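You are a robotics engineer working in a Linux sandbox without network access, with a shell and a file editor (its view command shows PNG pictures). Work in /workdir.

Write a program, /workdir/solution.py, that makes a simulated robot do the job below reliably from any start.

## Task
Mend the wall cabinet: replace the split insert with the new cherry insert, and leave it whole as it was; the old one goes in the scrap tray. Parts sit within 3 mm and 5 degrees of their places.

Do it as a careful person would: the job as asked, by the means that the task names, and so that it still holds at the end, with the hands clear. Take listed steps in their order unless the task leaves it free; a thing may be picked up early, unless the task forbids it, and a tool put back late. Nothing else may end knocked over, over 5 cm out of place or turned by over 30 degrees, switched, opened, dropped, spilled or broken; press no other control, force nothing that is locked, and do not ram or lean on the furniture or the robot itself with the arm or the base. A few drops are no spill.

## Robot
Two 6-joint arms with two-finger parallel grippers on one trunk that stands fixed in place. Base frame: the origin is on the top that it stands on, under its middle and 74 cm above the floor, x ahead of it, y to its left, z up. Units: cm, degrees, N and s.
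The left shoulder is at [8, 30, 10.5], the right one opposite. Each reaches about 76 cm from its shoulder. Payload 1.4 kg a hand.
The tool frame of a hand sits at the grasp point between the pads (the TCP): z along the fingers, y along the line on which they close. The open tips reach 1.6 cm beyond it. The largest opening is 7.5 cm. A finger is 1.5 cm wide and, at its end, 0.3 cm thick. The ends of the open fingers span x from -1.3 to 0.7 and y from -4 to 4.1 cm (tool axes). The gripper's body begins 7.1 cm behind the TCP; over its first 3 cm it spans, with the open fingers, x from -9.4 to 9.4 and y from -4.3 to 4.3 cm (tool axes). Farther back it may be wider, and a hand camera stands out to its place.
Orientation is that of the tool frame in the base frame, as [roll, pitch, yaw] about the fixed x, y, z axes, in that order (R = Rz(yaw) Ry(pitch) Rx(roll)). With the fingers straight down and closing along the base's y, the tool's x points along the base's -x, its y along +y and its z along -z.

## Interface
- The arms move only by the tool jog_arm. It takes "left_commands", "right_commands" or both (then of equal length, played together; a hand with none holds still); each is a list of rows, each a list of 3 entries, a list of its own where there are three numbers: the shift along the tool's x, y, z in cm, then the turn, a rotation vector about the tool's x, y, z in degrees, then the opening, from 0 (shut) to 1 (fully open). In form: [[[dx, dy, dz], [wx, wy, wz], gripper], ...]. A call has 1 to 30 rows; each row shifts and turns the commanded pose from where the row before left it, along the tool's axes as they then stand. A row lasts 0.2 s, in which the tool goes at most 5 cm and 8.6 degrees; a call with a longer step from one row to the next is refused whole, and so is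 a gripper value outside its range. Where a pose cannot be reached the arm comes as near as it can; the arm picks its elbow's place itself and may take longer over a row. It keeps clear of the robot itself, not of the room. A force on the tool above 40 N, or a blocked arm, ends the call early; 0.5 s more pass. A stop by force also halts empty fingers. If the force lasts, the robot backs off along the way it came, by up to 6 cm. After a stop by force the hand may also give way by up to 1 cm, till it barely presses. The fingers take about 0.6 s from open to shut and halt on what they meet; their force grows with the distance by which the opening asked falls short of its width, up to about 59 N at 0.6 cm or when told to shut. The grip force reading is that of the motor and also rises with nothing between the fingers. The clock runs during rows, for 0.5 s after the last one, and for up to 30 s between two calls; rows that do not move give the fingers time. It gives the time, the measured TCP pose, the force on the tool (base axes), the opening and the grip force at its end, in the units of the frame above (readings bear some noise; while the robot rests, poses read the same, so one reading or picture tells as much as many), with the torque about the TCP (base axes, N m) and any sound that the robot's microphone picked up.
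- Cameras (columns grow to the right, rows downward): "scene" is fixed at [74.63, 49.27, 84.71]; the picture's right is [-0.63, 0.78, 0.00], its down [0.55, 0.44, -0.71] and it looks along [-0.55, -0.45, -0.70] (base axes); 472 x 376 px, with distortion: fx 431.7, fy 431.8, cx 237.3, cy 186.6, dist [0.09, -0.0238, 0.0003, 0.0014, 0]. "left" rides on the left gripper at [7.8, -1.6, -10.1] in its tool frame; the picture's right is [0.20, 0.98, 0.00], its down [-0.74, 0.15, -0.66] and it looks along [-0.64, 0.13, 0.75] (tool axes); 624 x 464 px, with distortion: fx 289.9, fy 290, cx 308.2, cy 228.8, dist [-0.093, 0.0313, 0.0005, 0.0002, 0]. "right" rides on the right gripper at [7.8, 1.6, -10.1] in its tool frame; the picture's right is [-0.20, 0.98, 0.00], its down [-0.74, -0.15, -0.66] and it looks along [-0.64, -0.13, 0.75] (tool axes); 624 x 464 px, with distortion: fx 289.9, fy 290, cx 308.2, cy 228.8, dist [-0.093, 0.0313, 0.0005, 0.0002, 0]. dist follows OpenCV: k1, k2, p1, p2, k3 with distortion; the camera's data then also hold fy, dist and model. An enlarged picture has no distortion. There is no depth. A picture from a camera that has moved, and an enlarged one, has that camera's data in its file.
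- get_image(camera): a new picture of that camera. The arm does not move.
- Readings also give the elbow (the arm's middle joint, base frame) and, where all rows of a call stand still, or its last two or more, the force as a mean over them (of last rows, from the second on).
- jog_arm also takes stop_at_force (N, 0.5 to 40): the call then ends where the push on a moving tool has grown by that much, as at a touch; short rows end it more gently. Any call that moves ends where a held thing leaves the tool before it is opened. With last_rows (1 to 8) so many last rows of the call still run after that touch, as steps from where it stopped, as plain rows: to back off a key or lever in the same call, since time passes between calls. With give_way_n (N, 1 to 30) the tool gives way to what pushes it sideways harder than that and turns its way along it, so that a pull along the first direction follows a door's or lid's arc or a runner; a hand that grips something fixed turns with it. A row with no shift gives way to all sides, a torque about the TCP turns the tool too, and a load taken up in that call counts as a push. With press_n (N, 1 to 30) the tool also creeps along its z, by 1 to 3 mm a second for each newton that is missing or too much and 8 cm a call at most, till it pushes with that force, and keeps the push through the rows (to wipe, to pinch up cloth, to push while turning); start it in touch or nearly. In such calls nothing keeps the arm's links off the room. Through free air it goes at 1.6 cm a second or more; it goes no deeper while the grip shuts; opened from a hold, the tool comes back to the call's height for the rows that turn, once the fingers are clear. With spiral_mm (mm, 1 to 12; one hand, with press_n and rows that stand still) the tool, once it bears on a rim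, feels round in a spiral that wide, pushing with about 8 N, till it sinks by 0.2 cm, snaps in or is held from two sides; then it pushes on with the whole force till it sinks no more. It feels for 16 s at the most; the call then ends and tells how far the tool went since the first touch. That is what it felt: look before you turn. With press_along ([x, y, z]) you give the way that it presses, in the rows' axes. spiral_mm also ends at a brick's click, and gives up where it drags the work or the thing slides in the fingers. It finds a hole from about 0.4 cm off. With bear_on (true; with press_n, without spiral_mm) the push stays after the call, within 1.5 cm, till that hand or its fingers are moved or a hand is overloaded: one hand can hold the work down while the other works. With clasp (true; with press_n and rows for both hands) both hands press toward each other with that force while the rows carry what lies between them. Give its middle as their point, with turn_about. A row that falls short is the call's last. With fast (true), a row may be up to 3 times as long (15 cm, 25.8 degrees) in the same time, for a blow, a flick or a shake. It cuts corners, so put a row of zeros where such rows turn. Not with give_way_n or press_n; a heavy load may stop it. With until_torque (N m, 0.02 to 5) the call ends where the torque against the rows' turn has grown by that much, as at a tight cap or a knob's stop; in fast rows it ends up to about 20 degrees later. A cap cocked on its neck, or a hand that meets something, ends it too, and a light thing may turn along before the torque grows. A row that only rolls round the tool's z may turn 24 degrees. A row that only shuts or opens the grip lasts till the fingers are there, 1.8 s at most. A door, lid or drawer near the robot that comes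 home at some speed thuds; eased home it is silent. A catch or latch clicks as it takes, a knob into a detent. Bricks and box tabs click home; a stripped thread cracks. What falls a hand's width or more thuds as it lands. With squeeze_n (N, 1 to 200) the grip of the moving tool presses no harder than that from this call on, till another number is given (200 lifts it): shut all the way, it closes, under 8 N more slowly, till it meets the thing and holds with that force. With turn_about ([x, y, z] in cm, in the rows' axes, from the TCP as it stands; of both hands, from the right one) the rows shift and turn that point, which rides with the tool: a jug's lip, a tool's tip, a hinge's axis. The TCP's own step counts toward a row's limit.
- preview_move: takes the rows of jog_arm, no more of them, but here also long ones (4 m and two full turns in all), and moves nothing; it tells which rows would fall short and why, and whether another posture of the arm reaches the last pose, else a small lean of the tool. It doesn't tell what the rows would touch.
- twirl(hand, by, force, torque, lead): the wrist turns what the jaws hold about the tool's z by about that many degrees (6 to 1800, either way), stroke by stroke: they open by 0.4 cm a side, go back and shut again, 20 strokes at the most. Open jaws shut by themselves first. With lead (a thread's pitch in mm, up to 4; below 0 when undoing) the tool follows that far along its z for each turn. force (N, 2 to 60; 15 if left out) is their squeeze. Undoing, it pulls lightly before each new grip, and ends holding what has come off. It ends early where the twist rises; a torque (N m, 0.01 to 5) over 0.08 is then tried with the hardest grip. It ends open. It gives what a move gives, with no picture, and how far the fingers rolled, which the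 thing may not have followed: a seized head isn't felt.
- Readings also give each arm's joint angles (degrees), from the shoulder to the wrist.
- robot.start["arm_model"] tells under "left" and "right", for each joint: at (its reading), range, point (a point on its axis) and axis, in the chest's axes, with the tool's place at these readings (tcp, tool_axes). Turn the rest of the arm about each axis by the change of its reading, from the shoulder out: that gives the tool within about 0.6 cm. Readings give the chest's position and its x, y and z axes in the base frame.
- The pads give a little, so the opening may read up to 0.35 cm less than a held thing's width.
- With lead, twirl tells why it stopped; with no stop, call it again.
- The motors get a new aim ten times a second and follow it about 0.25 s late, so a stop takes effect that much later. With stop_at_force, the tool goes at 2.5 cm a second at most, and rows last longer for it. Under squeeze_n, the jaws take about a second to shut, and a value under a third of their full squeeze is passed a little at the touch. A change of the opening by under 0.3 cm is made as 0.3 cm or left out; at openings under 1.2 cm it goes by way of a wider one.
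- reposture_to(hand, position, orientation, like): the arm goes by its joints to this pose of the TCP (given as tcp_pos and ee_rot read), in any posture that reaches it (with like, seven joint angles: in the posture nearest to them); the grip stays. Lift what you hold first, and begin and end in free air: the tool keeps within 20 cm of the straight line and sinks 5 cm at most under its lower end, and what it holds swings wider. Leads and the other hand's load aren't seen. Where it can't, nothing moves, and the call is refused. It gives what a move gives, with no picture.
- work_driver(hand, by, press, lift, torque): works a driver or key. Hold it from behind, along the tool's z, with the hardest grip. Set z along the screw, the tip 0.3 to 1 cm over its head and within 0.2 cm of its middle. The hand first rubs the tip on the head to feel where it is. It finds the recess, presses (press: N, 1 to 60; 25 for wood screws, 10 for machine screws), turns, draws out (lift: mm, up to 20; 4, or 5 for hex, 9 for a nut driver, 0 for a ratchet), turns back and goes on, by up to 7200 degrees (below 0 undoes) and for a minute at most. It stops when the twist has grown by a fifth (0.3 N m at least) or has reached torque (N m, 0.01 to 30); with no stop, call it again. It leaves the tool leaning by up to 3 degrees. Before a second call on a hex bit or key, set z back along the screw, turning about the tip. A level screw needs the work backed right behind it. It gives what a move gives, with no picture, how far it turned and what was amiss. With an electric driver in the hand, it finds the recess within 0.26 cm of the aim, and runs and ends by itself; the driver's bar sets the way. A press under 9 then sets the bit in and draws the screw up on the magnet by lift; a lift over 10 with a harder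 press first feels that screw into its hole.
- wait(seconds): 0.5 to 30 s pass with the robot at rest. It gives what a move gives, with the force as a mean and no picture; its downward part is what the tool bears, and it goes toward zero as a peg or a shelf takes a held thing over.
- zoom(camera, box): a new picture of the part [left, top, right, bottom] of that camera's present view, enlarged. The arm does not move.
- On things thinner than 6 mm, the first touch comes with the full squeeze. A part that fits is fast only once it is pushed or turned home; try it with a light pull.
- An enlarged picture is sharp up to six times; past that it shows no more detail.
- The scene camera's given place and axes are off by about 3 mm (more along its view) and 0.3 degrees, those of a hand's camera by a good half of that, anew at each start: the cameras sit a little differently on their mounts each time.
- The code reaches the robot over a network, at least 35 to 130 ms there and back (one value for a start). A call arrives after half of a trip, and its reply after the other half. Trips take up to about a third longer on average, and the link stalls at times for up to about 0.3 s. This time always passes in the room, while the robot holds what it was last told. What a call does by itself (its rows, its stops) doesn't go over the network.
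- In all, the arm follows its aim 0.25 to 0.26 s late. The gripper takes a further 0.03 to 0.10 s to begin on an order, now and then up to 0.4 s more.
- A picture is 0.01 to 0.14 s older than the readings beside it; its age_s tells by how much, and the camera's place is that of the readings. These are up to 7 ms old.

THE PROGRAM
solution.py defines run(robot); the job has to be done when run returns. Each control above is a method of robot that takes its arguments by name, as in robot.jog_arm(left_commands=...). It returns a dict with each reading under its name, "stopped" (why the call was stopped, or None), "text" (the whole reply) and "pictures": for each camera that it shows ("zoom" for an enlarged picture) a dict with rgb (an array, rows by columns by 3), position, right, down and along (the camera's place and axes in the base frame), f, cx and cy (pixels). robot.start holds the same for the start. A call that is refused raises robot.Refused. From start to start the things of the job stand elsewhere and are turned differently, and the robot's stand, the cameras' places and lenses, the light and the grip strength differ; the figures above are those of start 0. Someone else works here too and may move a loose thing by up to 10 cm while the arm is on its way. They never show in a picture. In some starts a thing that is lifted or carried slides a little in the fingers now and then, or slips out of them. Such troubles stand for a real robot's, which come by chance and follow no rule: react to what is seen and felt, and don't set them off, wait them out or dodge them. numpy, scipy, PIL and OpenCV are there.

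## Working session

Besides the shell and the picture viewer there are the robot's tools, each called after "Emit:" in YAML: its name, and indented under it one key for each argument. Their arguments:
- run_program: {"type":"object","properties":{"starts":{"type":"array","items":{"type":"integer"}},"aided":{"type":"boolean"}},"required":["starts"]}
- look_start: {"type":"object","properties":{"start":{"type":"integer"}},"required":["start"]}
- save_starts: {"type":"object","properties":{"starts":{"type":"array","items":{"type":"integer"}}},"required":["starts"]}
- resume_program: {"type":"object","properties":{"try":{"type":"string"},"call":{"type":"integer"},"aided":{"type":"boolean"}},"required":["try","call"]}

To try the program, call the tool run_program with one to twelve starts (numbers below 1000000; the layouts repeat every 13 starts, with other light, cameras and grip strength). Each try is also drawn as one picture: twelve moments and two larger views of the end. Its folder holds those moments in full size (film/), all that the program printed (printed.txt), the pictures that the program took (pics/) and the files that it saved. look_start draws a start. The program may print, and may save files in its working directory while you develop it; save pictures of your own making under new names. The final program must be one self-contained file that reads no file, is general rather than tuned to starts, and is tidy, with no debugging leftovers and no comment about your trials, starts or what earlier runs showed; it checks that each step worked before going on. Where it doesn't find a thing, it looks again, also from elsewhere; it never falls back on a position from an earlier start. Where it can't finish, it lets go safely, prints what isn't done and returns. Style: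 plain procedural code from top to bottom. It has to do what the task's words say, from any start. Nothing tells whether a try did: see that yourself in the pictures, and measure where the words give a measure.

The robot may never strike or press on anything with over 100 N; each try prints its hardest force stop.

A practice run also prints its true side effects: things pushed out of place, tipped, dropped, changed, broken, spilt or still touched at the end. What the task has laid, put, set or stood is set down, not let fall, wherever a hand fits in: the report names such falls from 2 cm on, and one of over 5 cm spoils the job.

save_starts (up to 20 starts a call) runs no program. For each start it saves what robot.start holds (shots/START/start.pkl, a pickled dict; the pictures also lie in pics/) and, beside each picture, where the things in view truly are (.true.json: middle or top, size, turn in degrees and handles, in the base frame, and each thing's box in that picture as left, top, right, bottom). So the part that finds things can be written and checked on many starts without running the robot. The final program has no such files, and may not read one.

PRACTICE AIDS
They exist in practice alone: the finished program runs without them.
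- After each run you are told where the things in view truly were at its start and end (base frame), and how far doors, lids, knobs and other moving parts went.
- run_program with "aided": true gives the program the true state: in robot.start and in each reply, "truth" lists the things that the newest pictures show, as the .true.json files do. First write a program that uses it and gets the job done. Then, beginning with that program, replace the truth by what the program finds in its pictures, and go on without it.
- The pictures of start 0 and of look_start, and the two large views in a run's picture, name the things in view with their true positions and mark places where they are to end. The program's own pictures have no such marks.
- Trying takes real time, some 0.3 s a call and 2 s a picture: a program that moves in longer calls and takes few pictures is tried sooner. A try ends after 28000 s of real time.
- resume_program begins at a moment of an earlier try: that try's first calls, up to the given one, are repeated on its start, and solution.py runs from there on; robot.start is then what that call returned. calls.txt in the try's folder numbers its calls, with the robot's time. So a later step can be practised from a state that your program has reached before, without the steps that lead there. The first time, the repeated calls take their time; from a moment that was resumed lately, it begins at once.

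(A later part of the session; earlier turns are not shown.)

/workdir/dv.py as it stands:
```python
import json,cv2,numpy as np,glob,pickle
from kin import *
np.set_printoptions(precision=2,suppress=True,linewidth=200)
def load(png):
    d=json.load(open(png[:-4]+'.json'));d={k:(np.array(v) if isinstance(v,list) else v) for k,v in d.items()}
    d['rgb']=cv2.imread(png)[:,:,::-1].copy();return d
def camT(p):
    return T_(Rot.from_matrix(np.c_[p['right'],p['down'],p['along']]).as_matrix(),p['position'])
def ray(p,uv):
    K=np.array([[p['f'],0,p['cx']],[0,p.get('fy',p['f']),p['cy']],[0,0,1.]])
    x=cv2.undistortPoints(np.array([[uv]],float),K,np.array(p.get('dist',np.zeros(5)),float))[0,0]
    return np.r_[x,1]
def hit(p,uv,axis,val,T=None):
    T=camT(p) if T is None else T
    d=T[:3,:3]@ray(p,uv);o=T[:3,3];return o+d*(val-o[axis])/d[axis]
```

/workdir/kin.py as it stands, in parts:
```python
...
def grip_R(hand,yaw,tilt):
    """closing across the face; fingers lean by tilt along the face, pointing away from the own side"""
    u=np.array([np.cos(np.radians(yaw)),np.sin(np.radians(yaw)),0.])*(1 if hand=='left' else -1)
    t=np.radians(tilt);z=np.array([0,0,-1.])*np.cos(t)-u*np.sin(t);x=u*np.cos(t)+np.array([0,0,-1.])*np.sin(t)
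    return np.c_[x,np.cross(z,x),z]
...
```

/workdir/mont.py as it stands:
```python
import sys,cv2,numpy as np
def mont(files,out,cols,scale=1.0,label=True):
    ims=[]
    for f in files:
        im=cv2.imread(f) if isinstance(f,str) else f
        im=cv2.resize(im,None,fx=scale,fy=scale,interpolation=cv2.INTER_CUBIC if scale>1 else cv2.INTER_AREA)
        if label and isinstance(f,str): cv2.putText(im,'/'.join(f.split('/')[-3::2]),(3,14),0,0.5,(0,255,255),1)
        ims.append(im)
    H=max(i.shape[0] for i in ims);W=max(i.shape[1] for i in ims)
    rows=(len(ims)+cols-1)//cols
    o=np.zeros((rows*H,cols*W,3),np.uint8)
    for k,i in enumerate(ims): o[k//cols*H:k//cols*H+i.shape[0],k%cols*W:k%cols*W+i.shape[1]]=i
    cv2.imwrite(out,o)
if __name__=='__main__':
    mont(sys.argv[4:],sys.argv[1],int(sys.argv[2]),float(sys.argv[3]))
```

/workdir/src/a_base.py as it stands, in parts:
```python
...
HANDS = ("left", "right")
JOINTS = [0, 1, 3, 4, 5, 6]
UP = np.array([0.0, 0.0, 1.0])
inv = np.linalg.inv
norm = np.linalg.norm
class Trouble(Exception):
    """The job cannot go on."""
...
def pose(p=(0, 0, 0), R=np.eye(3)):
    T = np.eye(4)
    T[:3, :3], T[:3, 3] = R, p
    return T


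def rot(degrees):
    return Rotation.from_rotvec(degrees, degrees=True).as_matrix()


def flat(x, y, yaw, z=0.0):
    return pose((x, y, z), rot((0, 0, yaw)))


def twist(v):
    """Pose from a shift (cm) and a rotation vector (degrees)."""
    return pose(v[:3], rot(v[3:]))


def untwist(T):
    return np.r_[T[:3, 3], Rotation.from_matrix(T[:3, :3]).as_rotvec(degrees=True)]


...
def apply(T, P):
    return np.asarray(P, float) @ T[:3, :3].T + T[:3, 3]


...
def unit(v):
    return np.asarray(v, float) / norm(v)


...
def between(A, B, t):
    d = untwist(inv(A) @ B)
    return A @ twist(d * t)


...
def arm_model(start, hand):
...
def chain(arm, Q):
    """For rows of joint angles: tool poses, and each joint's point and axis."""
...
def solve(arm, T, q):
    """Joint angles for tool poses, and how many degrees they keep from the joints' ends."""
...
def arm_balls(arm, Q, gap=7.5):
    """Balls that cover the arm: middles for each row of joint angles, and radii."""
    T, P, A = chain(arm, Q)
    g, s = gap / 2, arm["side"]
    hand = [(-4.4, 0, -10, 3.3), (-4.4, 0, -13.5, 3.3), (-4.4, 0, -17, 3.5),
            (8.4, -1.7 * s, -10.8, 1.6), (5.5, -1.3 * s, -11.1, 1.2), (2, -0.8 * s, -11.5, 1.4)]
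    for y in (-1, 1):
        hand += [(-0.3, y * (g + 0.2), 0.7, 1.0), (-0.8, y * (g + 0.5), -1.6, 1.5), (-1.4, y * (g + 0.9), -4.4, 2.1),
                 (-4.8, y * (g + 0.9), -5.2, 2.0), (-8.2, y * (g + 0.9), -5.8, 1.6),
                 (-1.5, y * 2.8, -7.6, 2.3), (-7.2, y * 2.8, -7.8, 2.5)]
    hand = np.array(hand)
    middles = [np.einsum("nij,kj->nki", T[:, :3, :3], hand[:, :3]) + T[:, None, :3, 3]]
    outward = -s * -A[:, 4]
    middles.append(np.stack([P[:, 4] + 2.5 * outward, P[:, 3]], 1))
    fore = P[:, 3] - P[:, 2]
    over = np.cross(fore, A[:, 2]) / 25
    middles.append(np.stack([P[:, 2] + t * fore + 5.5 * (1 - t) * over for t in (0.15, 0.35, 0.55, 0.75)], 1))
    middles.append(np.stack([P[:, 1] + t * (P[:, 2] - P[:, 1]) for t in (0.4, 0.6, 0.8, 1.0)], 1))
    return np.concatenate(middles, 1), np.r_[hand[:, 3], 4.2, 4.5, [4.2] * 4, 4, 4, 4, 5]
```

View /workdir/v/a.png

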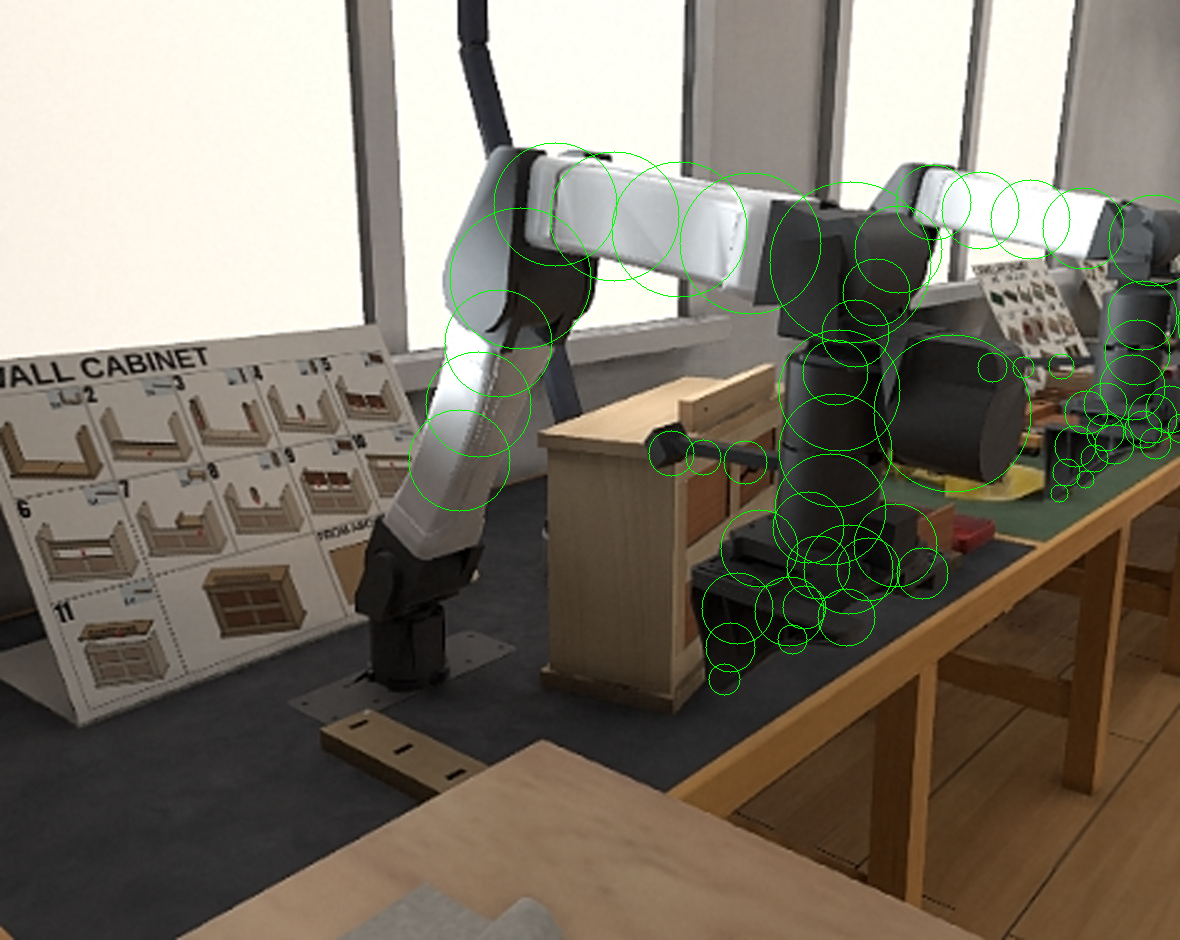

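```bash
cd /workdir && sed -i 's/outward = -s \* -A\[:, 4\]/outward = s * A[:, 4]/' src/a_base.py && cat > src/b_motion.py <<'E'


# ---------------------------------------------------------------- moving

def other(hand):
    return "right" if hand == "left" else "left"


def call(w, name, **args):
    reply = getattr(w["robot"], name)(**args)
    if "left_tcp_pos" in reply:
        w["now"] = reply
    return reply


def reading(w, hand):
    """The tool's pose as the motors read it."""
    R = Rotation.from_euler("xyz", w["now"][hand + "_ee_rot"], degrees=True).as_matrix()
    return pose(w["now"][hand + "_tcp_pos"], R)


def angles(w, hand):
    return np.array(w["now"][hand + "_joint angles"], float)[JOINTS]


def gap(w, hand):
    return w["now"][hand + "_finger_gap"]


def follow(w, hand, path, step=3.0, turn=6.0, rest=0, **options):
    """Leads the commanded pose along the path; tells why it was stopped, if it was."""
    rows, aim = [], w["aim"][hand]
    for T in path:
        d = untwist(inv(aim) @ T)
        count = max(1, int(np.ceil(max(norm(d[:3]) / step, norm(d[3:]) / turn))))
        stations = [between(aim, T, k / count) for k in range(count + 1)]
        rows += [untwist(inv(A) @ B) for A, B in zip(stations, stations[1:])]
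        aim = T
    rows = [[v[:3].tolist(), v[3:].tolist(), w["grip"][hand]] for v in rows + [np.zeros(6)] * rest]
    for k in range(0, len(rows), 30):
        reply = call(w, "jog_arm", **{hand + "_commands": rows[k:k + 30]}, **options)
        if reply["stopped"]:
            w["aim"][hand] = reading(w, hand)
            return reply["stopped"]
    w["aim"][hand] = aim
    return None


def box_distance(P, T, box):
    d = np.abs(apply(inv(T), P) - (box[0] + box[1]) / 2) - (box[1] - box[0]) / 2
    return norm(np.maximum(d, 0), axis=-1) + np.minimum(d.max(-1), 0)


def clearance(w, hand, Q):
    """Least distance of the arm from the table, the things and the other arm, for rows of joint angles."""
    M, r = arm_balls(w["arm"][hand], Q, gap(w, hand))
    d = M[..., 2].copy()
    for T, box in obstacles(w):
        d = np.minimum(d, box_distance(M, T, box))
    N, s = arm_balls(w["arm"][other(hand)], angles(w, other(hand)), gap(w, other(hand)))
    for n, radius in zip(N[0], s):
        d = np.minimum(d, norm(M - n, axis=-1) - radius - 1.0)
    return (d - r).min(1)


def travel(w, hand, goal, keep=3.0):
    """Takes the empty hand to these joint angles, round whatever is in the way."""
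    arm, start = w["arm"][hand], angles(w, hand)
    ends = clearance(w, hand, np.array([start, goal]))
    rng = np.random.default_rng(0)

    def line(*stations):
        legs = [np.linspace(a, b, int(np.abs(b - a).max() / 3) + 2)[:-1] for a, b in zip(stations, stations[1:])]
        return np.vstack(legs + [stations[-1]])

    def free(Q):
        near = [ends[k] - 0.3 + 0.08 * np.abs(Q - q).max(1) for k, q in enumerate((start, goal))]
        return (clearance(w, hand, Q) >= np.minimum(keep, np.minimum(*near))).all()

    vias = (start + goal) / 2 + rng.normal(size=(600, 6)) * rng.uniform(5, 50, (600, 1))
    vias = np.clip(vias, arm["range"][:, 0] + 8, arm["range"][:, 1] - 8)
    vias = vias[clearance(w, hand, vias) > keep]
    vias = vias[np.argsort(norm(vias - start, axis=1) + norm(vias - goal, axis=1))]
    for via in [(start + goal) / 2, *vias]:
        Q = line(start, via, goal)
        if free(Q):
            return follow(w, hand, chain(arm, Q[1:])[0], step=4.0, turn=8.0, rest=1)
    raise Trouble("no free way for the %s arm" % hand)


def view_postures(w, hand, target, eyes, level, lift=22.0):
    """Postures that put the hand's camera at one of the eyes, with the target above the fingers in its picture."""
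    poses, cost = [], []
    for k, eye in enumerate(eyes):
        z = unit(target - eye)
        x = unit(level - z * (level @ z))
        for roll in range(0, 360, 15):
            R = np.c_[x, np.cross(z, x), z] @ rot((0, 0, roll)) @ rot((-lift, 0, 0))
            poses.append(pose(eye, R) @ inv(w["mount"][hand]))
            cost.append((k, abs(np.sin(np.radians(roll)))))
    arm = w["arm"][hand]
    Q, margin = solve(arm, np.array(poses), arm["at"])
    good = (margin > 6) & (np.abs(Q[:, 4] - 90) < 75)
    Q, cost = Q[good], np.array(cost)[good]
    good = clearance(w, hand, Q) > 4.0 if len(Q) else []
    return Q[good], cost[good]


def camera_pose(picture):
    R = np.c_[picture["right"], picture["down"], picture["along"]]
    return pose(picture["position"], Rotation.from_matrix(R).as_matrix())


def begin(robot):
    w = {"robot": robot, "now": robot.start, "grip": {hand: 1.0 for hand in HANDS}}
    w["arm"] = {hand: arm_model(robot.start, hand) for hand in HANDS}
    w["aim"] = {hand: reading(w, hand) for hand in HANDS}
    w["mount"] = {hand: inv(reading(w, hand)) @ camera_pose(robot.start["pictures"][hand]) for hand in HANDS}
    return w
E
cat > src/x_collect.py <<'E'

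import pickle
def B(*v): return np.array(v,float).reshape(3,2).T
def obstacles(w):
    return [(w['cab'],B(-6,6,-16,16,0,24.5)),(pose(),B(10,36,14,48,0,8)),(pose(),B(-8,2,-4,4,0,80)),(pose(),B(-40,-6,-65,-8,0,32)),(pose(),B(38,100,-120,-42,-70,17))]
def run(robot):
    w=begin(robot)
    t=[t for t in robot.start['truth'] if t['name']=='wall cabinet carcass'][0]
    w['cab']=C=flat(*t['centre'][:2],t['yaw']-90)
    log=[];rng=np.random.default_rng(1)
    def shot(hand):
        p=call(w,'get_image',camera=hand)['pictures'][hand]
        log.append(dict(hand=hand,pic=p,T=reading(w,hand),q=angles(w,hand),aim=w['aim'][hand],F=w['now'][hand+'_contact_force']))
        print(hand,np.round(angles(w,hand)),np.round(untwist(inv(w['aim'][hand])@reading(w,hand)),2),w['now']['stopped'])
    for hand in HANDS:
        arm=w['arm'][hand];s=arm['side']
        for az,el,d in ((20,10,35),(50,10,35),(50,35,35),(20,35,35),(80,40,35),(110,30,35),(100,60,32),(30,60,30),(0,20,30),(35,-5,30),(65,0,35),(85,15,30)):
            tg=apply(C,(3,0,16));a=np.radians(az*s);e=np.radians(el)
            eye=tg+C[:3,:3]@(d*np.array([np.cos(a)*np.cos(e),np.sin(a)*np.cos(e),np.sin(e)]))
            Q,c=view_postures(w,hand,tg,[eye],np.cross(UP,tg-eye))
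            if not len(Q): print('none',hand,az,el);continue
            q=Q[np.argmin(c[:,1]+norm(Q-angles(w,hand),axis=1)/300)]
            try: travel(w,hand,q)
            except Trouble as ex: print(ex);continue
            shot(hand)
        for u,z,tilt in ((14,27,45),(8,29,45),(2,29,45)):
            T=C@pose((4.6,u*s,z),rot((0,0,-90*s))@rot((0,180-tilt,0)))
            Q,m=solve(arm,T,arm['at']);print(m,clearance(w,hand,Q))
            if m[0]>2 and clearance(w,hand,Q)[0]>.5: travel(w,hand,Q[0]);shot(hand)
        travel(w,hand,arm['at']);shot(hand)
    pickle.dump(dict(log=log,start=robot.start,cab=C),open('log.pkl','wb'))
E
cat src/a_base.py src/b_motion.py src/x_collect.py > solution.py
cat > /tmp/a.py <<'E'
import sys;sys.path.insert(0,'/workdir')
from solution import *
import kin
print(rot((0,0,-90))@rot((0,180-30,0)));print(kin.grip_R('left',90,30))
print(rot((0,0,90))@rot((0,180-30,0)));print(kin.grip_R('right',90,30))
E
python3 /tmp/a.py
```

```text
[[-1.92296269e-16  1.00000000e+00  1.11022302e-16]
 [ 8.66025404e-01  2.22044605e-16 -5.00000000e-01]
 [-5.00000000e-01  0.00000000e+00 -8.66025404e-01]]
[[ 5.30287619e-17  1.00000000e+00 -3.06161700e-17]
 [ 8.66025404e-01 -6.12323400e-17 -5.00000000e-01]
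 [-5.00000000e-01  0.00000000e+00 -8.66025404e-01]]
[[-1.92296269e-16 -1.00000000e+00  1.11022302e-16]
 [-8.66025404e-01  2.22044605e-16  5.00000000e-01]
 [-5.00000000e-01  0.00000000e+00 -8.66025404e-01]]
[[-5.30287619e-17 -1.00000000e+00  3.06161700e-17]
 [-8.66025404e-01  6.12323400e-17  5.00000000e-01]
 [-5.00000000e-01  0.00000000e+00 -8.66025404e-01]]
```

Emit:
run_program:
  starts: [0]
  aided: true

```text
start 0: the program ran to its end; ended at 31 s after 15 calls; force stops 0; side effects: none; picture: runs/004_start0/film.png
truly, at the start (base frame, cm): wall cabinet carcass middle [18.6, -2.9, 10.7], turned 97.0 degrees; long rail middle [23.2, -2.4, 2.2], turned 97.0 degrees; long rail middle [23.2, -2.4, 19.6], turned 97.0 degrees; tenoned rail middle [23.2, -2.4, 10.9], turned 97.0 degrees; long stile middle [24.8, -15.5, 10.9], turned -83.0 degrees; short muntin middle [23.2, -2.4, 6.6], turned 97.0 degrees; long stile middle [21.6, 10.7, 10.9], turned 97.0 degrees; short muntin middle [23.2, -2.4, 15.2], turned 97.0 degrees; cherry insert middle [24.0, -8.9, 6.5], turned 97.0 degrees; cherry insert middle [22.4, 4.1, 6.5], turned 97.0 degrees; cherry insert middle [24.0, -8.9, 15.1], turned 97.0 degrees; cherry insert middle [29.0, 22.2, 3.7], turned 90.0 degrees; cabinet top board middle [18.6, -2.9, 22.4], turned 97.0 degrees; split insert middle [22.4, 4.1, 15.1], turned 97.0 degrees; scrap tray top [21.7, 36.5, 0.4], turned 90.0 degrees; scrap tray middle [21.7, 36.5, 1.1], turned 90.0 degrees
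truly, at the end (base frame, cm): wall cabinet carcass middle [18.6, -2.9, 10.7], turned 97.0 degrees; long rail middle [23.2, -2.4, 2.2], turned 97.0 degrees; long rail middle [23.2, -2.4, 19.6], turned 97.0 degrees; tenoned rail middle [23.2, -2.4, 10.9], turned 97.0 degrees; long stile middle [24.8, -15.5, 10.9], turned -83.0 degrees; short muntin middle [23.2, -2.4, 6.6], turned 97.0 degrees; long stile middle [21.6, 10.7, 10.9], turned 97.0 degrees; short muntin middle [23.2, -2.4, 15.2], turned 97.0 degrees; cherry insert middle [24.0, -8.9, 6.5], turned 97.0 degrees; cherry insert middle [22.4, 4.1, 6.5], turned 97.0 degrees; cherry insert middle [24.0, -8.9, 15.1], turned 97.0 degrees; cherry insert middle [29.0, 22.2, 3.7], turned 90.0 degrees; cabinet top board middle [18.6, -2.9, 22.4], turned 97.0 degrees; split insert middle [22.4, 4.1, 15.1], turned 97.0 degrees; scrap tray top [21.7, 36.5, 0.4], turned 90.0 degrees; scrap tray middle [21.7, 36.5, 1.1], turned 90.0 degrees
none left 20 10
none left 50 10
none left 50 35
none left 20 35
left [ 58. -37.  94.  80.  83. -96.] [ 0.1   0.06  0.18  0.    0.07 -0.19] None
none left 110 30
none left 100 60
none left 30 60
none left 0 20
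none left 35 -5
none left 65 0
none left 85 15
[13.79908507] [1.21714434]
left [ 34. -22.  95.  74.  58. -39.] [ 0.07 -0.   -0.04  0.02  0.3   0.43] None
[18.26082488] [3.21714755]
left [ 46. -14.  85.  70.  65. -28.] [ 0.2  -0.14  0.02  0.1   0.3  -0.  ] None
[22.95428565] [3.21713815]
left [ 54.  -4.  78.  66.  70. -22.] [ 0.28 -0.19 -0.08  0.36  0.4  -0.14] None
left [ 1. 25. 76. 79. 90.  0.] [-0.01 -0.22 -0.09  0.21 -0.56  0.46] None
none right 20 10
none right 50 10
none right 50 35
none right 20 35
none right 80 40
none right 110 30
none right 100 60
none right 30 60
none right 0 20
none right 35 -5
none right 65 0
none right 85 15
[-10.85496227] [1.21715159]
[-0.76496132] [3.21616682]
[9.89713814] [3.21700957]
right [ 43.  -4.  76.  78.  55. -44.] [ 0.01 -0.2   0.14  0.18  0.3   0.28] None
right [ 0. 26. 74. 82. 90. -0.] [-0.16 -0.01 -0.23 -0.09 -0.69 -0.51] None
```

```bash
cd /workdir && cat > /tmp/a.py <<'E'
import sys;sys.path.insert(0,'/workdir')
from solution import *
import dv,types,matplotlib;matplotlib.use('Agg');import matplotlib.pyplot as plt
st=pickle.load(open('shots/0/start.pkl','rb'))
w=begin(types.SimpleNamespace(start=st));w['cab']=C=flat(18.6,-2.9,7)
fig,ax=plt.subplots(2,2,figsize=(14,11))
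for i,hand in enumerate(HANDS):
    arm=w['arm'][hand];rng=np.random.default_rng(0);K=[]
    for rep in range(8):
        Q=rng.uniform(arm['range'][:,0]+6,arm['range'][:,1]-6,(100000,6));Q[:,0]=rng.uniform(-50,110,len(Q));Q[:,4]=rng.uniform(12,168,len(Q))
        T=chain(arm,Q)[0]@w['mount'][hand];tg=apply(C,(4.6,0,19))
        P=np.einsum('nji,nj->ni',T[:,:3,:3],tg-T[:,:3,3]);d=norm(P,axis=1)
        ok=(P[:,2]>0)&(np.abs(P[:,0]/P[:,2])<.65)&(P[:,1]/P[:,2]>-.6)&(P[:,1]/P[:,2]<-.25)&(d<55)
        Q,T=Q[ok],T[ok];ok=clearance(w,hand,Q)>3;K.append((Q[ok],T[ok]))
    Q=np.vstack([k[0] for k in K]);T=np.vstack([k[1] for k in K]);E=T[:,:3,3]
    s=ax[0,i].scatter(E[:,0],E[:,1],c=E[:,2],s=6,cmap='jet');plt.colorbar(s);ax[0,i].plot(*apply(C,[(6,16,0),(-6,16,0),(-6,-16,0),(6,-16,0),(6,16,0)])[:,:2].T,'k');ax[0,i].axis('equal')
    v=apply(inv(C),E)-(4.6,0,19);d=norm(v,axis=1)
    s=ax[1,i].scatter(np.degrees(np.arctan2(v[:,1],v[:,0])),np.degrees(np.arcsin(v[:,2]/d)),c=d,s=6,cmap='jet');plt.colorbar(s);ax[1,i].grid()
plt.tight_layout();plt.savefig('v/a.png',dpi=85)
E
python3 /tmp/a.py; python3 mont.py v/b.png 3 0.9 runs/004_start0/pics/0[0-9][1-9]_*.png runs/004_start0/pics/0[1-9]0_*.png 2>&1 | tail -1; ls runs/004_start0/pics/*.png
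```

```text
runs/004_start0/pics/000_left.png
runs/004_start0/pics/000_right.png
runs/004_start0/pics/000_scene.png
runs/004_start0/pics/004_left.png
runs/004_start0/pics/007_left.png
runs/004_start0/pics/009_left.png
runs/004_start0/pics/011_left.png
runs/004_start0/pics/014_left.png
runs/004_start0/pics/016_right.png
runs/004_start0/pics/019_right.pngTraceback (most recent call last):
  File "/tmp/a.py", line 3, in <module>
    import dv,types,matplotlib;matplotlib.use('Agg');import matplotlib.pyplot as plt
    ^^^^^^^^^^^^^^^^^^^^^^^^^^
ModuleNotFoundError: No module named 'matplotlib'
```

View /workdir/v/a.png

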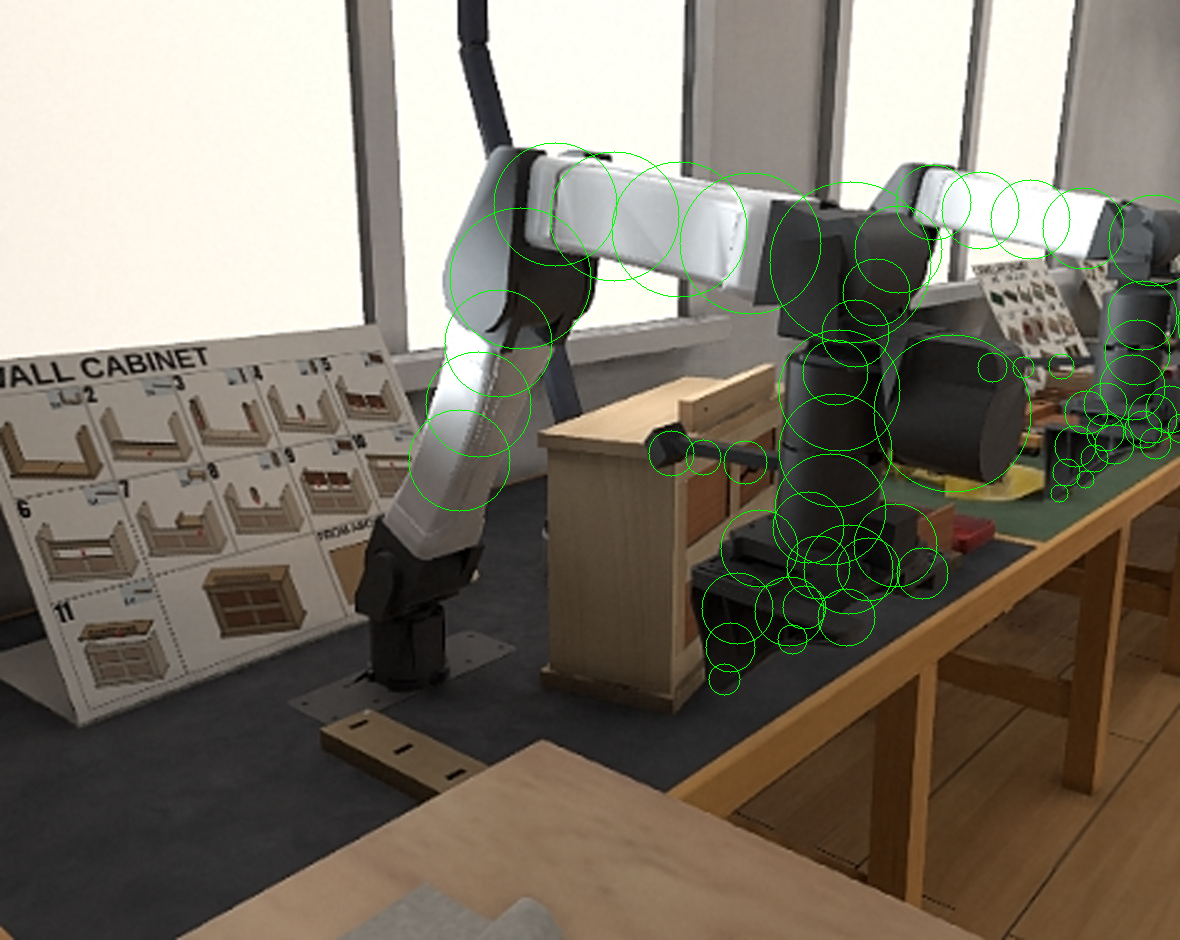

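```bash
cd /workdir && cat > /tmp/a.py <<'E'
import sys;sys.path.insert(0,'/workdir')
from solution import *
import dv,types
st=pickle.load(open('shots/0/start.pkl','rb'))
w=begin(types.SimpleNamespace(start=st));w['cab']=C=flat(18.6,-2.9,0)
for i,hand in enumerate(HANDS[:1]):
    arm=w['arm'][hand];rng=np.random.default_rng(0);K=[]
    for rep in range(15):
        Q=rng.uniform(arm['range'][:,0]+5,arm['range'][:,1]-5,(100000,6));Q[:,0]=rng.uniform(-50,110,len(Q));Q[:,4]=rng.uniform(10,170,len(Q))
        T=chain(arm,Q)[0]@w['mount'][hand];tg=apply(C,(4.6,0,19))
        P=np.einsum('nji,nj->ni',T[:,:3,:3],tg-T[:,:3,3]);d=norm(P,axis=1)
        ok=(P[:,2]>0)&(np.abs(P[:,0]/P[:,2])<.65)&(P[:,1]/P[:,2]>-.6)&(P[:,1]/P[:,2]<-.25)&(d<55)
        Q,T=Q[ok],T[ok];ok=clearance(w,hand,Q)>3;K.append((Q[ok],T[ok]))
    Q=np.vstack([k[0] for k in K]);T=np.vstack([k[1] for k in K]);E=T[:,:3,3]
    v=apply(inv(C),E)-(4.6,0,19);d=norm(v,axis=1)
    az,el=np.degrees(np.arctan2(v[:,1],v[:,0])),np.degrees(np.arcsin(v[:,2]/d))
    print('     ',' '.join('%10d'%a for a in range(0,180,15)))
    for e in range(75,-30,-15):
        print('%4d '%e,' '.join(('%4d %2d-%2d'%(m.sum(),d[m].min(),d[m].max()) if m.any() else ' '*10) for a in range(0,180,15) for m in [(abs(az-a)<7.5)&(abs(el-e)<7.5)]))
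    for k in np.argsort(az)[:12]: print(az[k].round(),el[k].round(),d[k].round(),Q[k].round())
E
python3 /tmp/a.py; python3 mont.py v/b.png 3 0.95 runs/004_start0/pics/0{04,07,09,11,16}_*.png
```

```text
               0         15         30         45         60         75         90        105        120        135        150        165
  75                                      1 26-26                                                1 35-35    2 25-36               2 29-29
  60                                      3 15-17    3 28-33    9 21-36   12 19-37   14 23-45   14 24-42    9 24-40    5 30-39    3 25-32
  45                           1 16-16    2 20-24   11 16-35   14 15-33   56 16-47   55 23-51   24 24-51  109 24-51   21 26-48    1 27-27
  30                                      4 26-29   13 23-36   19 26-40  112 20-45  107 25-52   51 26-52  208 25-54   37 28-50    2 44-49
  15                                      2 20-27    8 24-36   15 22-41   36 25-41  152 29-53  101 27-50  127 29-51    6 33-44           
   0                                      1 25-25    3 24-32   12 24-39   13 31-38   46 32-45   50 33-44    8 35-41                      
 -15                                                 3 18-22    6 23-32               3 32-34                                            
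-175.0 71.0 22.0 [51.  7. 65. 67. 80. 72.]
-174.0 57.0 20.0 [ 63.   9.  59.  72. 102.  59.]
34.0 40.0 16.0 [27. 23. 97. 46. 23. 83.]
40.0 36.0 29.0 [11. 21. 84. 82. 24. 89.]
40.0 37.0 27.0 [ 13.  12.  97.  58.  28. 105.]
40.0 53.0 16.0 [27. 16. 92. 53. 38. 77.]
42.0 54.0 18.0 [26. 21. 84. 67. 33. 70.]
45.0 25.0 28.0 [  6.  11. 103.  69.  30. 104.]
47.0 17.0 20.0 [ 38.  17.  65.  72.  50. -66.]
48.0 -6.0 26.0 [ 20.  25.  72.  78.  22. -83.]
48.0 40.0 24.0 [19. 26. 84. 72. 11. 62.]
48.0 60.0 16.0 [30. 15. 91. 50. 35. 75.]
```

View /workdir/v/b.png

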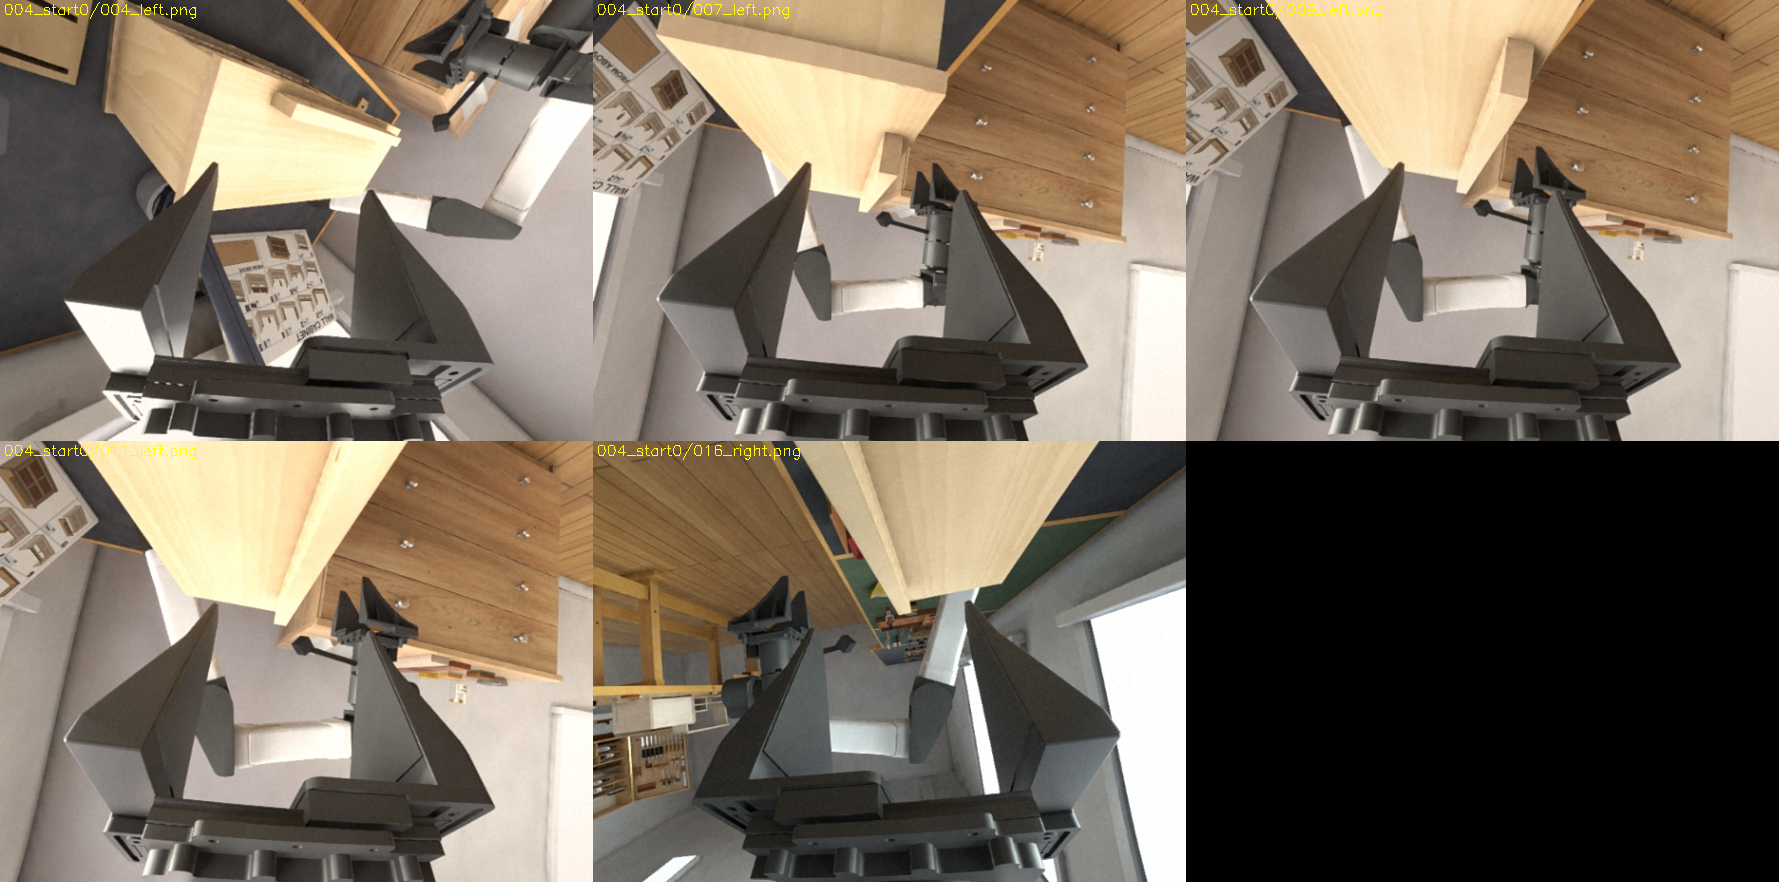

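```bash
cd /workdir && cat > src/c_vision.py <<'E'


# ---------------------------------------------------------------- seeing

def box(x0, x1, y0, y1, z0, z1):
    return np.array([[min(x0, x1), min(y0, y1), z0], [max(x0, x1), max(y0, y1), z1]], float)


def inside(P, boxes):
    return ((P[:, None] > boxes[:, 0]) & (P[:, None] < boxes[:, 1])).all(2).any(1)


def shape(boxes, spacing=0.45):
    """Boxes joined to one body, with points and directions along the creases of its surface."""
    boxes, eye = np.array(boxes), np.eye(3)
    rows = []
    for b in boxes:
        for a, i, j in ((0, 1, 2), (1, 0, 2), (2, 0, 1)):
            length = b[1, a] - b[0, a]
            along = np.arange(np.ceil(b[0, a] / spacing + 0.3), b[1, a] / spacing - 0.3) * spacing
            along = along if length > 2 * spacing else [b[0, a] + length / 2]
            for u in b[:, i]:
                for v in b[:, j]:
                    P = np.outer(along, eye[a]) + u * eye[i] + v * eye[j]
                    corners = np.array([s * eye[i] + t * eye[j] for s in (-1, 1) for t in (-1, 1)])
                    solid = np.array([inside(P + 0.02 * c, boxes) for c in corners]).T
                    crease = solid.sum(1) % 2 == 1
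                    out = -(solid @ corners)
                    rows.append(np.c_[P, np.tile(eye[a], (len(P), 1)), out, solid.sum(1) == 1][crease])
    rows = np.unique(np.vstack(rows).round(3), axis=0)
    return {"boxes": boxes, "points": rows[:, :3], "along": rows[:, 3:6], "out": rows[:, 6:9], "convex": rows[:, 9] > 0}


def prepare(picture, mount=None, opening=0.0):
    """A picture freed of distortion, with a mask of what the hand's own fingers leave free."""
    rgb, f, c = picture["rgb"], picture["f"], np.array([picture["cx"], picture["cy"]])
    free = np.ones(rgb.shape[:2], np.uint8)
    if np.any(picture.get("dist", 0)):
        pad = 30 if picture["dist"][0] < 0 else 0
        K = np.array([[f, 0, c[0]], [0, picture.get("fy", f), c[1]], [0, 0, 1]])
        c = c + pad
        maps = cv2.initUndistortRectifyMap(K, np.array(picture["dist"], float), None,
                                           np.array([[f, 0, c[0]], [0, f, c[1]], [0, 0, 1]]),
                                           (rgb.shape[1] + 2 * pad, rgb.shape[0] + 2 * pad), cv2.CV_32FC1)
        rgb = cv2.remap(rgb, *maps, cv2.INTER_CUBIC, borderMode=cv2.BORDER_REPLICATE)
        free = cv2.remap(free, *maps, cv2.INTER_NEAREST)
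    view = {"rgb": rgb, "f": f, "c": c}
    if mount is not None:
        for part in hand_hulls(opening):
            outline = cv2.convexHull(project(view, apply(inv(mount), part)).astype(np.int32))
            cv2.fillConvexPoly(free, outline, 0)
    view["free"] = cv2.erode(free, np.ones((7, 7), np.uint8), borderValue=0) > 0
    view["tone"] = cv2.GaussianBlur(np.log(rgb.astype(np.float32) + 25), (0, 0), 0.7)
    return view


def hand_hulls(opening):
    """Corners of the two fingers and of the gripper's body, in the tool's frame."""
    g = opening / 2
    finger = np.array([(0.3, 0, 1.7), (-1.3, 0, 1.7), (0.3, 0.35, 1.7), (-1.3, 0.35, 1.7), (0.7, 0, -5.0),
                       (0.7, 2.3, -4.6), (0.7, 2.3, -6.8), (0.7, 0, -6.8), (-9.4, 0, -6.8), (-9.4, 0, -5.2)])
    body = np.array([(x, y, z) for x in (0.7, -9) for y in (-4.8, 4.8) for z in (-6.0, -9.5)])
    return [(finger + (0, g, 0)) * (1, s, 1) for s in (-1, 1)] + [body]


def project(view, P):
    return view["c"] + view["f"] * P[..., :2] / np.maximum(P[..., 2:], 0.3)


def hidden(P, eye, solids, balls):
    """Which points are cut off from the eye by the placed boxes or by the balls."""
    cut = np.zeros(len(P), bool)
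    for T, boxes in solids:
        A = apply(inv(T), P)
        D = apply(inv(T), eye) - A
        D = np.where(np.abs(D) < 1e-9, 1e-9, D)[:, None]
        t0, t1 = (boxes[:, 0] - A[:, None]) / D, (boxes[:, 1] - A[:, None]) / D
        cut |= (np.maximum(np.minimum(t0, t1).max(2), 0) < np.minimum(np.maximum(t0, t1).min(2), 1)).any(1)
    if balls is not None:
        D = eye - P
        V = balls[0] - P[:, None]
        t = np.clip(np.einsum("nkj,nj->nk", V, D) / (D * D).sum(1)[:, None], 0, 1)
        cut |= (norm(V - t[..., None] * D[:, None], axis=2) < balls[1]).any(1)
    return cut


def in_view(view, uv):
    col, row = np.round(uv[..., 0]).astype(int), np.round(uv[..., 1]).astype(int)
    rows, cols = view["free"].shape
    return (col >= 0) & (col < cols) & (row >= 0) & (row < rows) & view["free"][row.clip(0, rows - 1), col.clip(0, cols - 1)]


def visible(view, camera, T, body, solids):
    """Indices of the body's crease points that the view shows."""
    P = apply(inv(camera) @ T, body["points"])
    k = np.flatnonzero((P[:, 2] > 2) & in_view(view, project(view, P)))
    lifted = apply(T, body["points"][k] + 0.02 * body["out"][k])
    return k[~hidden(lifted, camera[:3, 3], solids, view.get("balls"))]


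def outline(view, M, points, along):
    """Points in the camera's frame and in the picture, their edges' normals there, and the edges' foreshortening."""
    P = apply(M, points)
    uv = project(view, P)
    d = project(view, P + 0.01 * along @ M[:3, :3].T) - uv
    length = norm(d, axis=1) + 1e-9
    return P, uv, np.c_[-d[:, 1], d[:, 0]] / length[:, None], 100 * length


def edge_offsets(view, uv, normal, reach):
    """How far along its normal the likeliest edge of the picture lies from each point, and its strength."""
    s = np.arange(-np.ceil(reach) - 1.5, np.ceil(reach) + 1.6, 0.5)
    tangent = np.c_[normal[:, 1], -normal[:, 0]]
    profile = 0
    for t in (-2, -1, 0, 1, 2):
        grid = ((uv + t * tangent)[:, None] + s[None, :, None] * normal[:, None]).astype(np.float32)
        profile = profile + cv2.remap(view["tone"], grid[..., 0], grid[..., 1], cv2.INTER_CUBIC,
                                      borderMode=cv2.BORDER_REPLICATE) / 5
    g = norm(profile[:, 2:] - profile[:, :-2], axis=2)
    s = s[2:-2]
    peak = (g[:, 1:-1] >= g[:, :-2]) & (g[:, 1:-1] > g[:, 2:])
    merit = peak * g[:, 1:-1] / (g[:, 1:-1] + 0.12) * np.exp(-0.5 * (s / (0.6 * reach)) ** 2)
    k, n = merit.argmax(1), np.arange(len(uv))
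    a, b, c = g[n, k], g[n, k + 1], g[n, k + 2]
    return s[k] + 0.25 * np.clip((a - c) / (a - 2 * b + c - 1e-9), -1, 1), b * peak[n, k]


def edge_maps(view, blur):
    """Edge strength of the picture for twelve directions, softened by blur pixels."""
    if ("maps", blur) not in view:
        gx, gy = (cv2.Sobel(view["tone"], cv2.CV_32F, 1 - k, k) / 8 for k in (0, 1))
        maps = []
        for a in np.radians(np.arange(12) * 15):
            across = norm(gx * np.cos(a) + gy * np.sin(a), axis=2)
            lengthwise = norm(gy * np.cos(a) - gx * np.sin(a), axis=2)
            g = np.maximum(across - 2 * lengthwise - 0.01, 0).astype(np.float32)
            g = g / (g + 0.06)
            size = int(blur) * 2 + 1
            g = cv2.dilate(cv2.GaussianBlur(g, (0, 0), 0.8), cv2.getStructuringElement(cv2.MORPH_ELLIPSE, (size, size)))
            maps.append(cv2.GaussianBlur(g, (0, 0), 0.5 + blur / 2))
        view["maps", blur] = np.array(maps)
    return view["maps", blur]


def match(view, M, points, along, blur):
    """For each of many poses in the camera's frame: the mean edge strength under the points."""
    maps, scores = edge_maps(view, blur), []
    both = np.r_[points, points + 0.05 * along].T.astype(np.float32)
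    for k in range(0, len(M), 2000):
        part = M[k:k + 2000].astype(np.float32)
        uv = project(view, (part[:, :3, :3] @ both + part[:, :3, 3:]).transpose(0, 2, 1))
        uv, d = uv[:, :len(points)], uv[:, len(points):] - uv[:, :len(points)]
        turn = np.round(np.arctan2(d[..., 0], -d[..., 1]) * (12 / np.pi)).astype(int) % 12
        col = np.round(uv[..., 0]).astype(int).clip(0, maps.shape[2] - 1)
        row = np.round(uv[..., 1]).astype(int).clip(0, maps.shape[1] - 1)
        scores.append(np.where(in_view(view, uv), maps[turn, row, col], 0.1).mean(1))
    return np.concatenate(scores)


def skew(P):
    return np.cross(P[:, None, :], np.eye(3)[None]).transpose(0, 2, 1)


def adjust(poses, views, bodies, links, reaches=(6, 4, 3, 2, 2, 1.5)):
    """Fits the poses of cameras and bodies to the edges in the views.

    A link (a, b, Z, spread) says that b lies at Z in a's frame, or in the base frame where a is None.
    Gives the poses, their covariances and, for each view and body, the points seen and the share that fit.
    """
    poses = dict(poses)
    at = {name: slice(6 * k, 6 * k + 6) for k, name in enumerate(poses)}
    size = 6 * len(poses)
    for reach in reaches:
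        solids = [(poses[name], body["boxes"]) for name, body in bodies.items()]
        found, support = [], {}
        for number, view in enumerate(views):
            camera = poses[view["camera"]]
            for name, body in bodies.items():
                k = visible(view, camera, poses[name], body, solids)
                support[number, name] = (0, 0.0)
                if len(k) > 3:
                    P, uv, normal, scale = outline(view, inv(camera) @ poses[name], body["points"][k], body["along"][k])
                    offset, strength = edge_offsets(view, uv, normal, reach * view.get("wide", 1.0))
                    worth = np.minimum(0.45 * scale / 4, 1.5) * np.where(body["convex"][k], 1.0, 0.4)
                    weight = worth * strength ** 2 / (strength ** 2 + 0.06 ** 2)
                    found.append((view, name, body["points"][k], uv + offset[:, None] * normal, normal, weight))
                    near = np.abs(offset) < 1.0 * view.get("wide", 1.0)
                    support[number, name] = (worth.sum(), (weight * near).sum() / worth.sum())
        for _ in range(3):
            H, g = np.zeros((size, size)), np.zeros(size)
            for view, name, points, target, normal, weight in found:
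                M = inv(poses[view["camera"]]) @ poses[name]
                P = apply(M, points)
                r = ((project(view, P) - target) * normal).sum(1)
                G = np.c_[normal, -(normal * P[:, :2]).sum(1) / P[:, 2]] * (view["f"] / P[:, 2:])
                J = np.zeros((len(P), size))
                J[:, at[view["camera"]]] = -np.c_[G, np.radians(np.cross(P, G))]
                J[:, at[name]] = np.c_[G @ M[:3, :3], np.radians(np.cross(points, G @ M[:3, :3]))]
                wide = view.get("wide", 1.0)
                W = weight / (1 + (r / (0.3 * reach * wide)) ** 2) ** 2 / (1.2 * wide) ** 2
                H += J.T @ (J * W[:, None])
                g += J.T @ (W * r)
            for a, b, Z, spread in links:
                root = np.diag(1 / np.array(spread, float)) if np.ndim(spread) == 1 else inv(np.linalg.cholesky(spread))
                M = poses[b] if a is None else inv(poses[a]) @ poses[b]
                J = np.zeros((6, size))
                J[:, at[b]] = root
                if a is not None:
                    J[:, at[a]] = -root @ carry(M)
                H += J.T @ J
                g += J.T @ root @ untwist(inv(Z) @ M)
            d = -np.linalg.solve(H, g)
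            poses = {name: T @ twist(d[at[name]]) for name, T in poses.items()}
    C = inv(H)
    return poses, {(a, b): C[at[a], at[b]] for a in poses for b in poses}, support


def carry(M):
    """Turns a small twist of a frame into the twist of a frame that rides at M in it."""
    R = M[:3, :3].T
    A = np.zeros((6, 6))
    A[:3, :3] = A[3:, 3:] = R
    A[:3, 3:] = np.radians(R @ np.cross(np.eye(3), M[:3, 3]).T)
    return A
E
cat > dbg.py <<'E'
import cv2,numpy as np
def overlay(S,view,poses,bodies,scale=2,crop=None):
    im=view['rgb'][:,:,::-1].copy();im[~view['free']]=(im[~view['free']]*.6+(60,0,0)).astype(np.uint8)
    im=cv2.resize(im,None,fx=scale,fy=scale,interpolation=cv2.INTER_CUBIC)
    solids=[(poses[n],b['boxes']) for n,b in bodies.items()];cam=poses[view['camera']];U=[]
    for c,(n,b) in zip([(0,255,0),(255,0,255),(255,128,0),(0,0,255),(0,255,255),(255,255,255)],bodies.items()):
        k=S.visible(view,cam,poses[n],b,solids)
        uv=(S.project(view,S.apply(S.inv(cam)@poses[n],b['points'][k]))+.5)*scale-.5;U.append(uv)
        for u in uv: cv2.circle(im,tuple((u*16).astype(int)),10,c,-1,cv2.LINE_AA,4)
    if crop:
        U=np.vstack(U)
        if len(U):
            a=np.maximum(U.min(0)-crop,0).astype(int);b=(U.max(0)+crop).astype(int);im=im[a[1]:b[1],a[0]:b[0]]
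    return im
E
cat src/a_base.py src/b_motion.py src/c_vision.py > lib.py
cat > /tmp/a.py <<'E'
import sys;sys.path.insert(0,'/workdir')
import dv,dbg,pickle,lib as S
from lib import *
from mont import mont
def model(d):
    car=[box(-6,6,-16,16,0,d['base'])]
    for s in(-1,1):
        car+=[box(d['sb'],d['sf'],s*d['si'],s*d['so'],d['base'],20.5),box(4,5.2,s*d['st'],s*d['si'],d['base'],18.1)]
        car+=[box(4.4,4.8,s*1.3,s*d['st'],3.7,18.1)]
    car+=[box(4,5.2,-d['si'],d['si'],d['base'],3.7),box(4,5.2,-d['st'],d['st'],9.5,12.3),box(4,5.2,-1.3,1.3,3.7,18.1),box(4,5.2,-d['si'],d['si'],18.1,20.5)]
    car+=[box(-6,6,-16,16,20.5,d['top']),box(d['r0'],d['r1'],-d['rl'],d['rl'],d['top'],24.3)]
    return shape(car)
d=dict(base=1.2,sb=-5.4,sf=5.7,si=14.2,so=15.4,st=11.8,top=21.7,r0=4,r1=5.2,rl=11)
C=flat(18.6,-2.9,7);B={'cab':model(d)};out=[]
for f in('006','008','007'):
    p=dv.load(f'runs/002_start0/pics/{f}_zoom.png');v=prepare(p);v['camera']='s';v['wide']=2
    if f=='006':cam=camera_pose(p)
    P,cov,sup=adjust({'cab':C,'s':cam},[v],B,[(None,'cab',C,[1e-3]*6),(None,'s',cam,[.3]*6)],(8,6,4,3,2,2,1.5,1.5) if f=='006' else (2,1.5))
    if f=='006':cam=P['s']
    print(untwist(inv(camera_pose(p))@P['s']),sup);out.append(dbg.overlay(S,v,P,B))
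L=pickle.load(open('runs/004_start0/log.pkl','rb'));e=L['log'][0]
v=prepare(e['pic'],inv(e['T'])@camera_pose(e['pic']),7.5);v['camera']='h';cam=camera_pose(e['pic'])
out.append(dbg.overlay(S,v,{'cab':C,'h':cam},B,1.4))
mont(out,'v/a.png',2,1)
E
python3 /tmp/a.py
```

```text
[ 0.12  0.13 -0.16  0.07  0.17 -0.06] {(0, 'cab'): (np.float64(1252.724133829106), np.float64(0.7919985671949197))}
[-0.04  0.27 -0.13  0.18  0.26 -0.04] {(0, 'cab'): (np.float64(443.7), np.float64(0.7816939919320687))}
[ 0.38  0.03 -0.45  0.    0.04 -0.01] {(0, 'cab'): (np.float64(511.2), np.float64(0.8191500482044485))}
```

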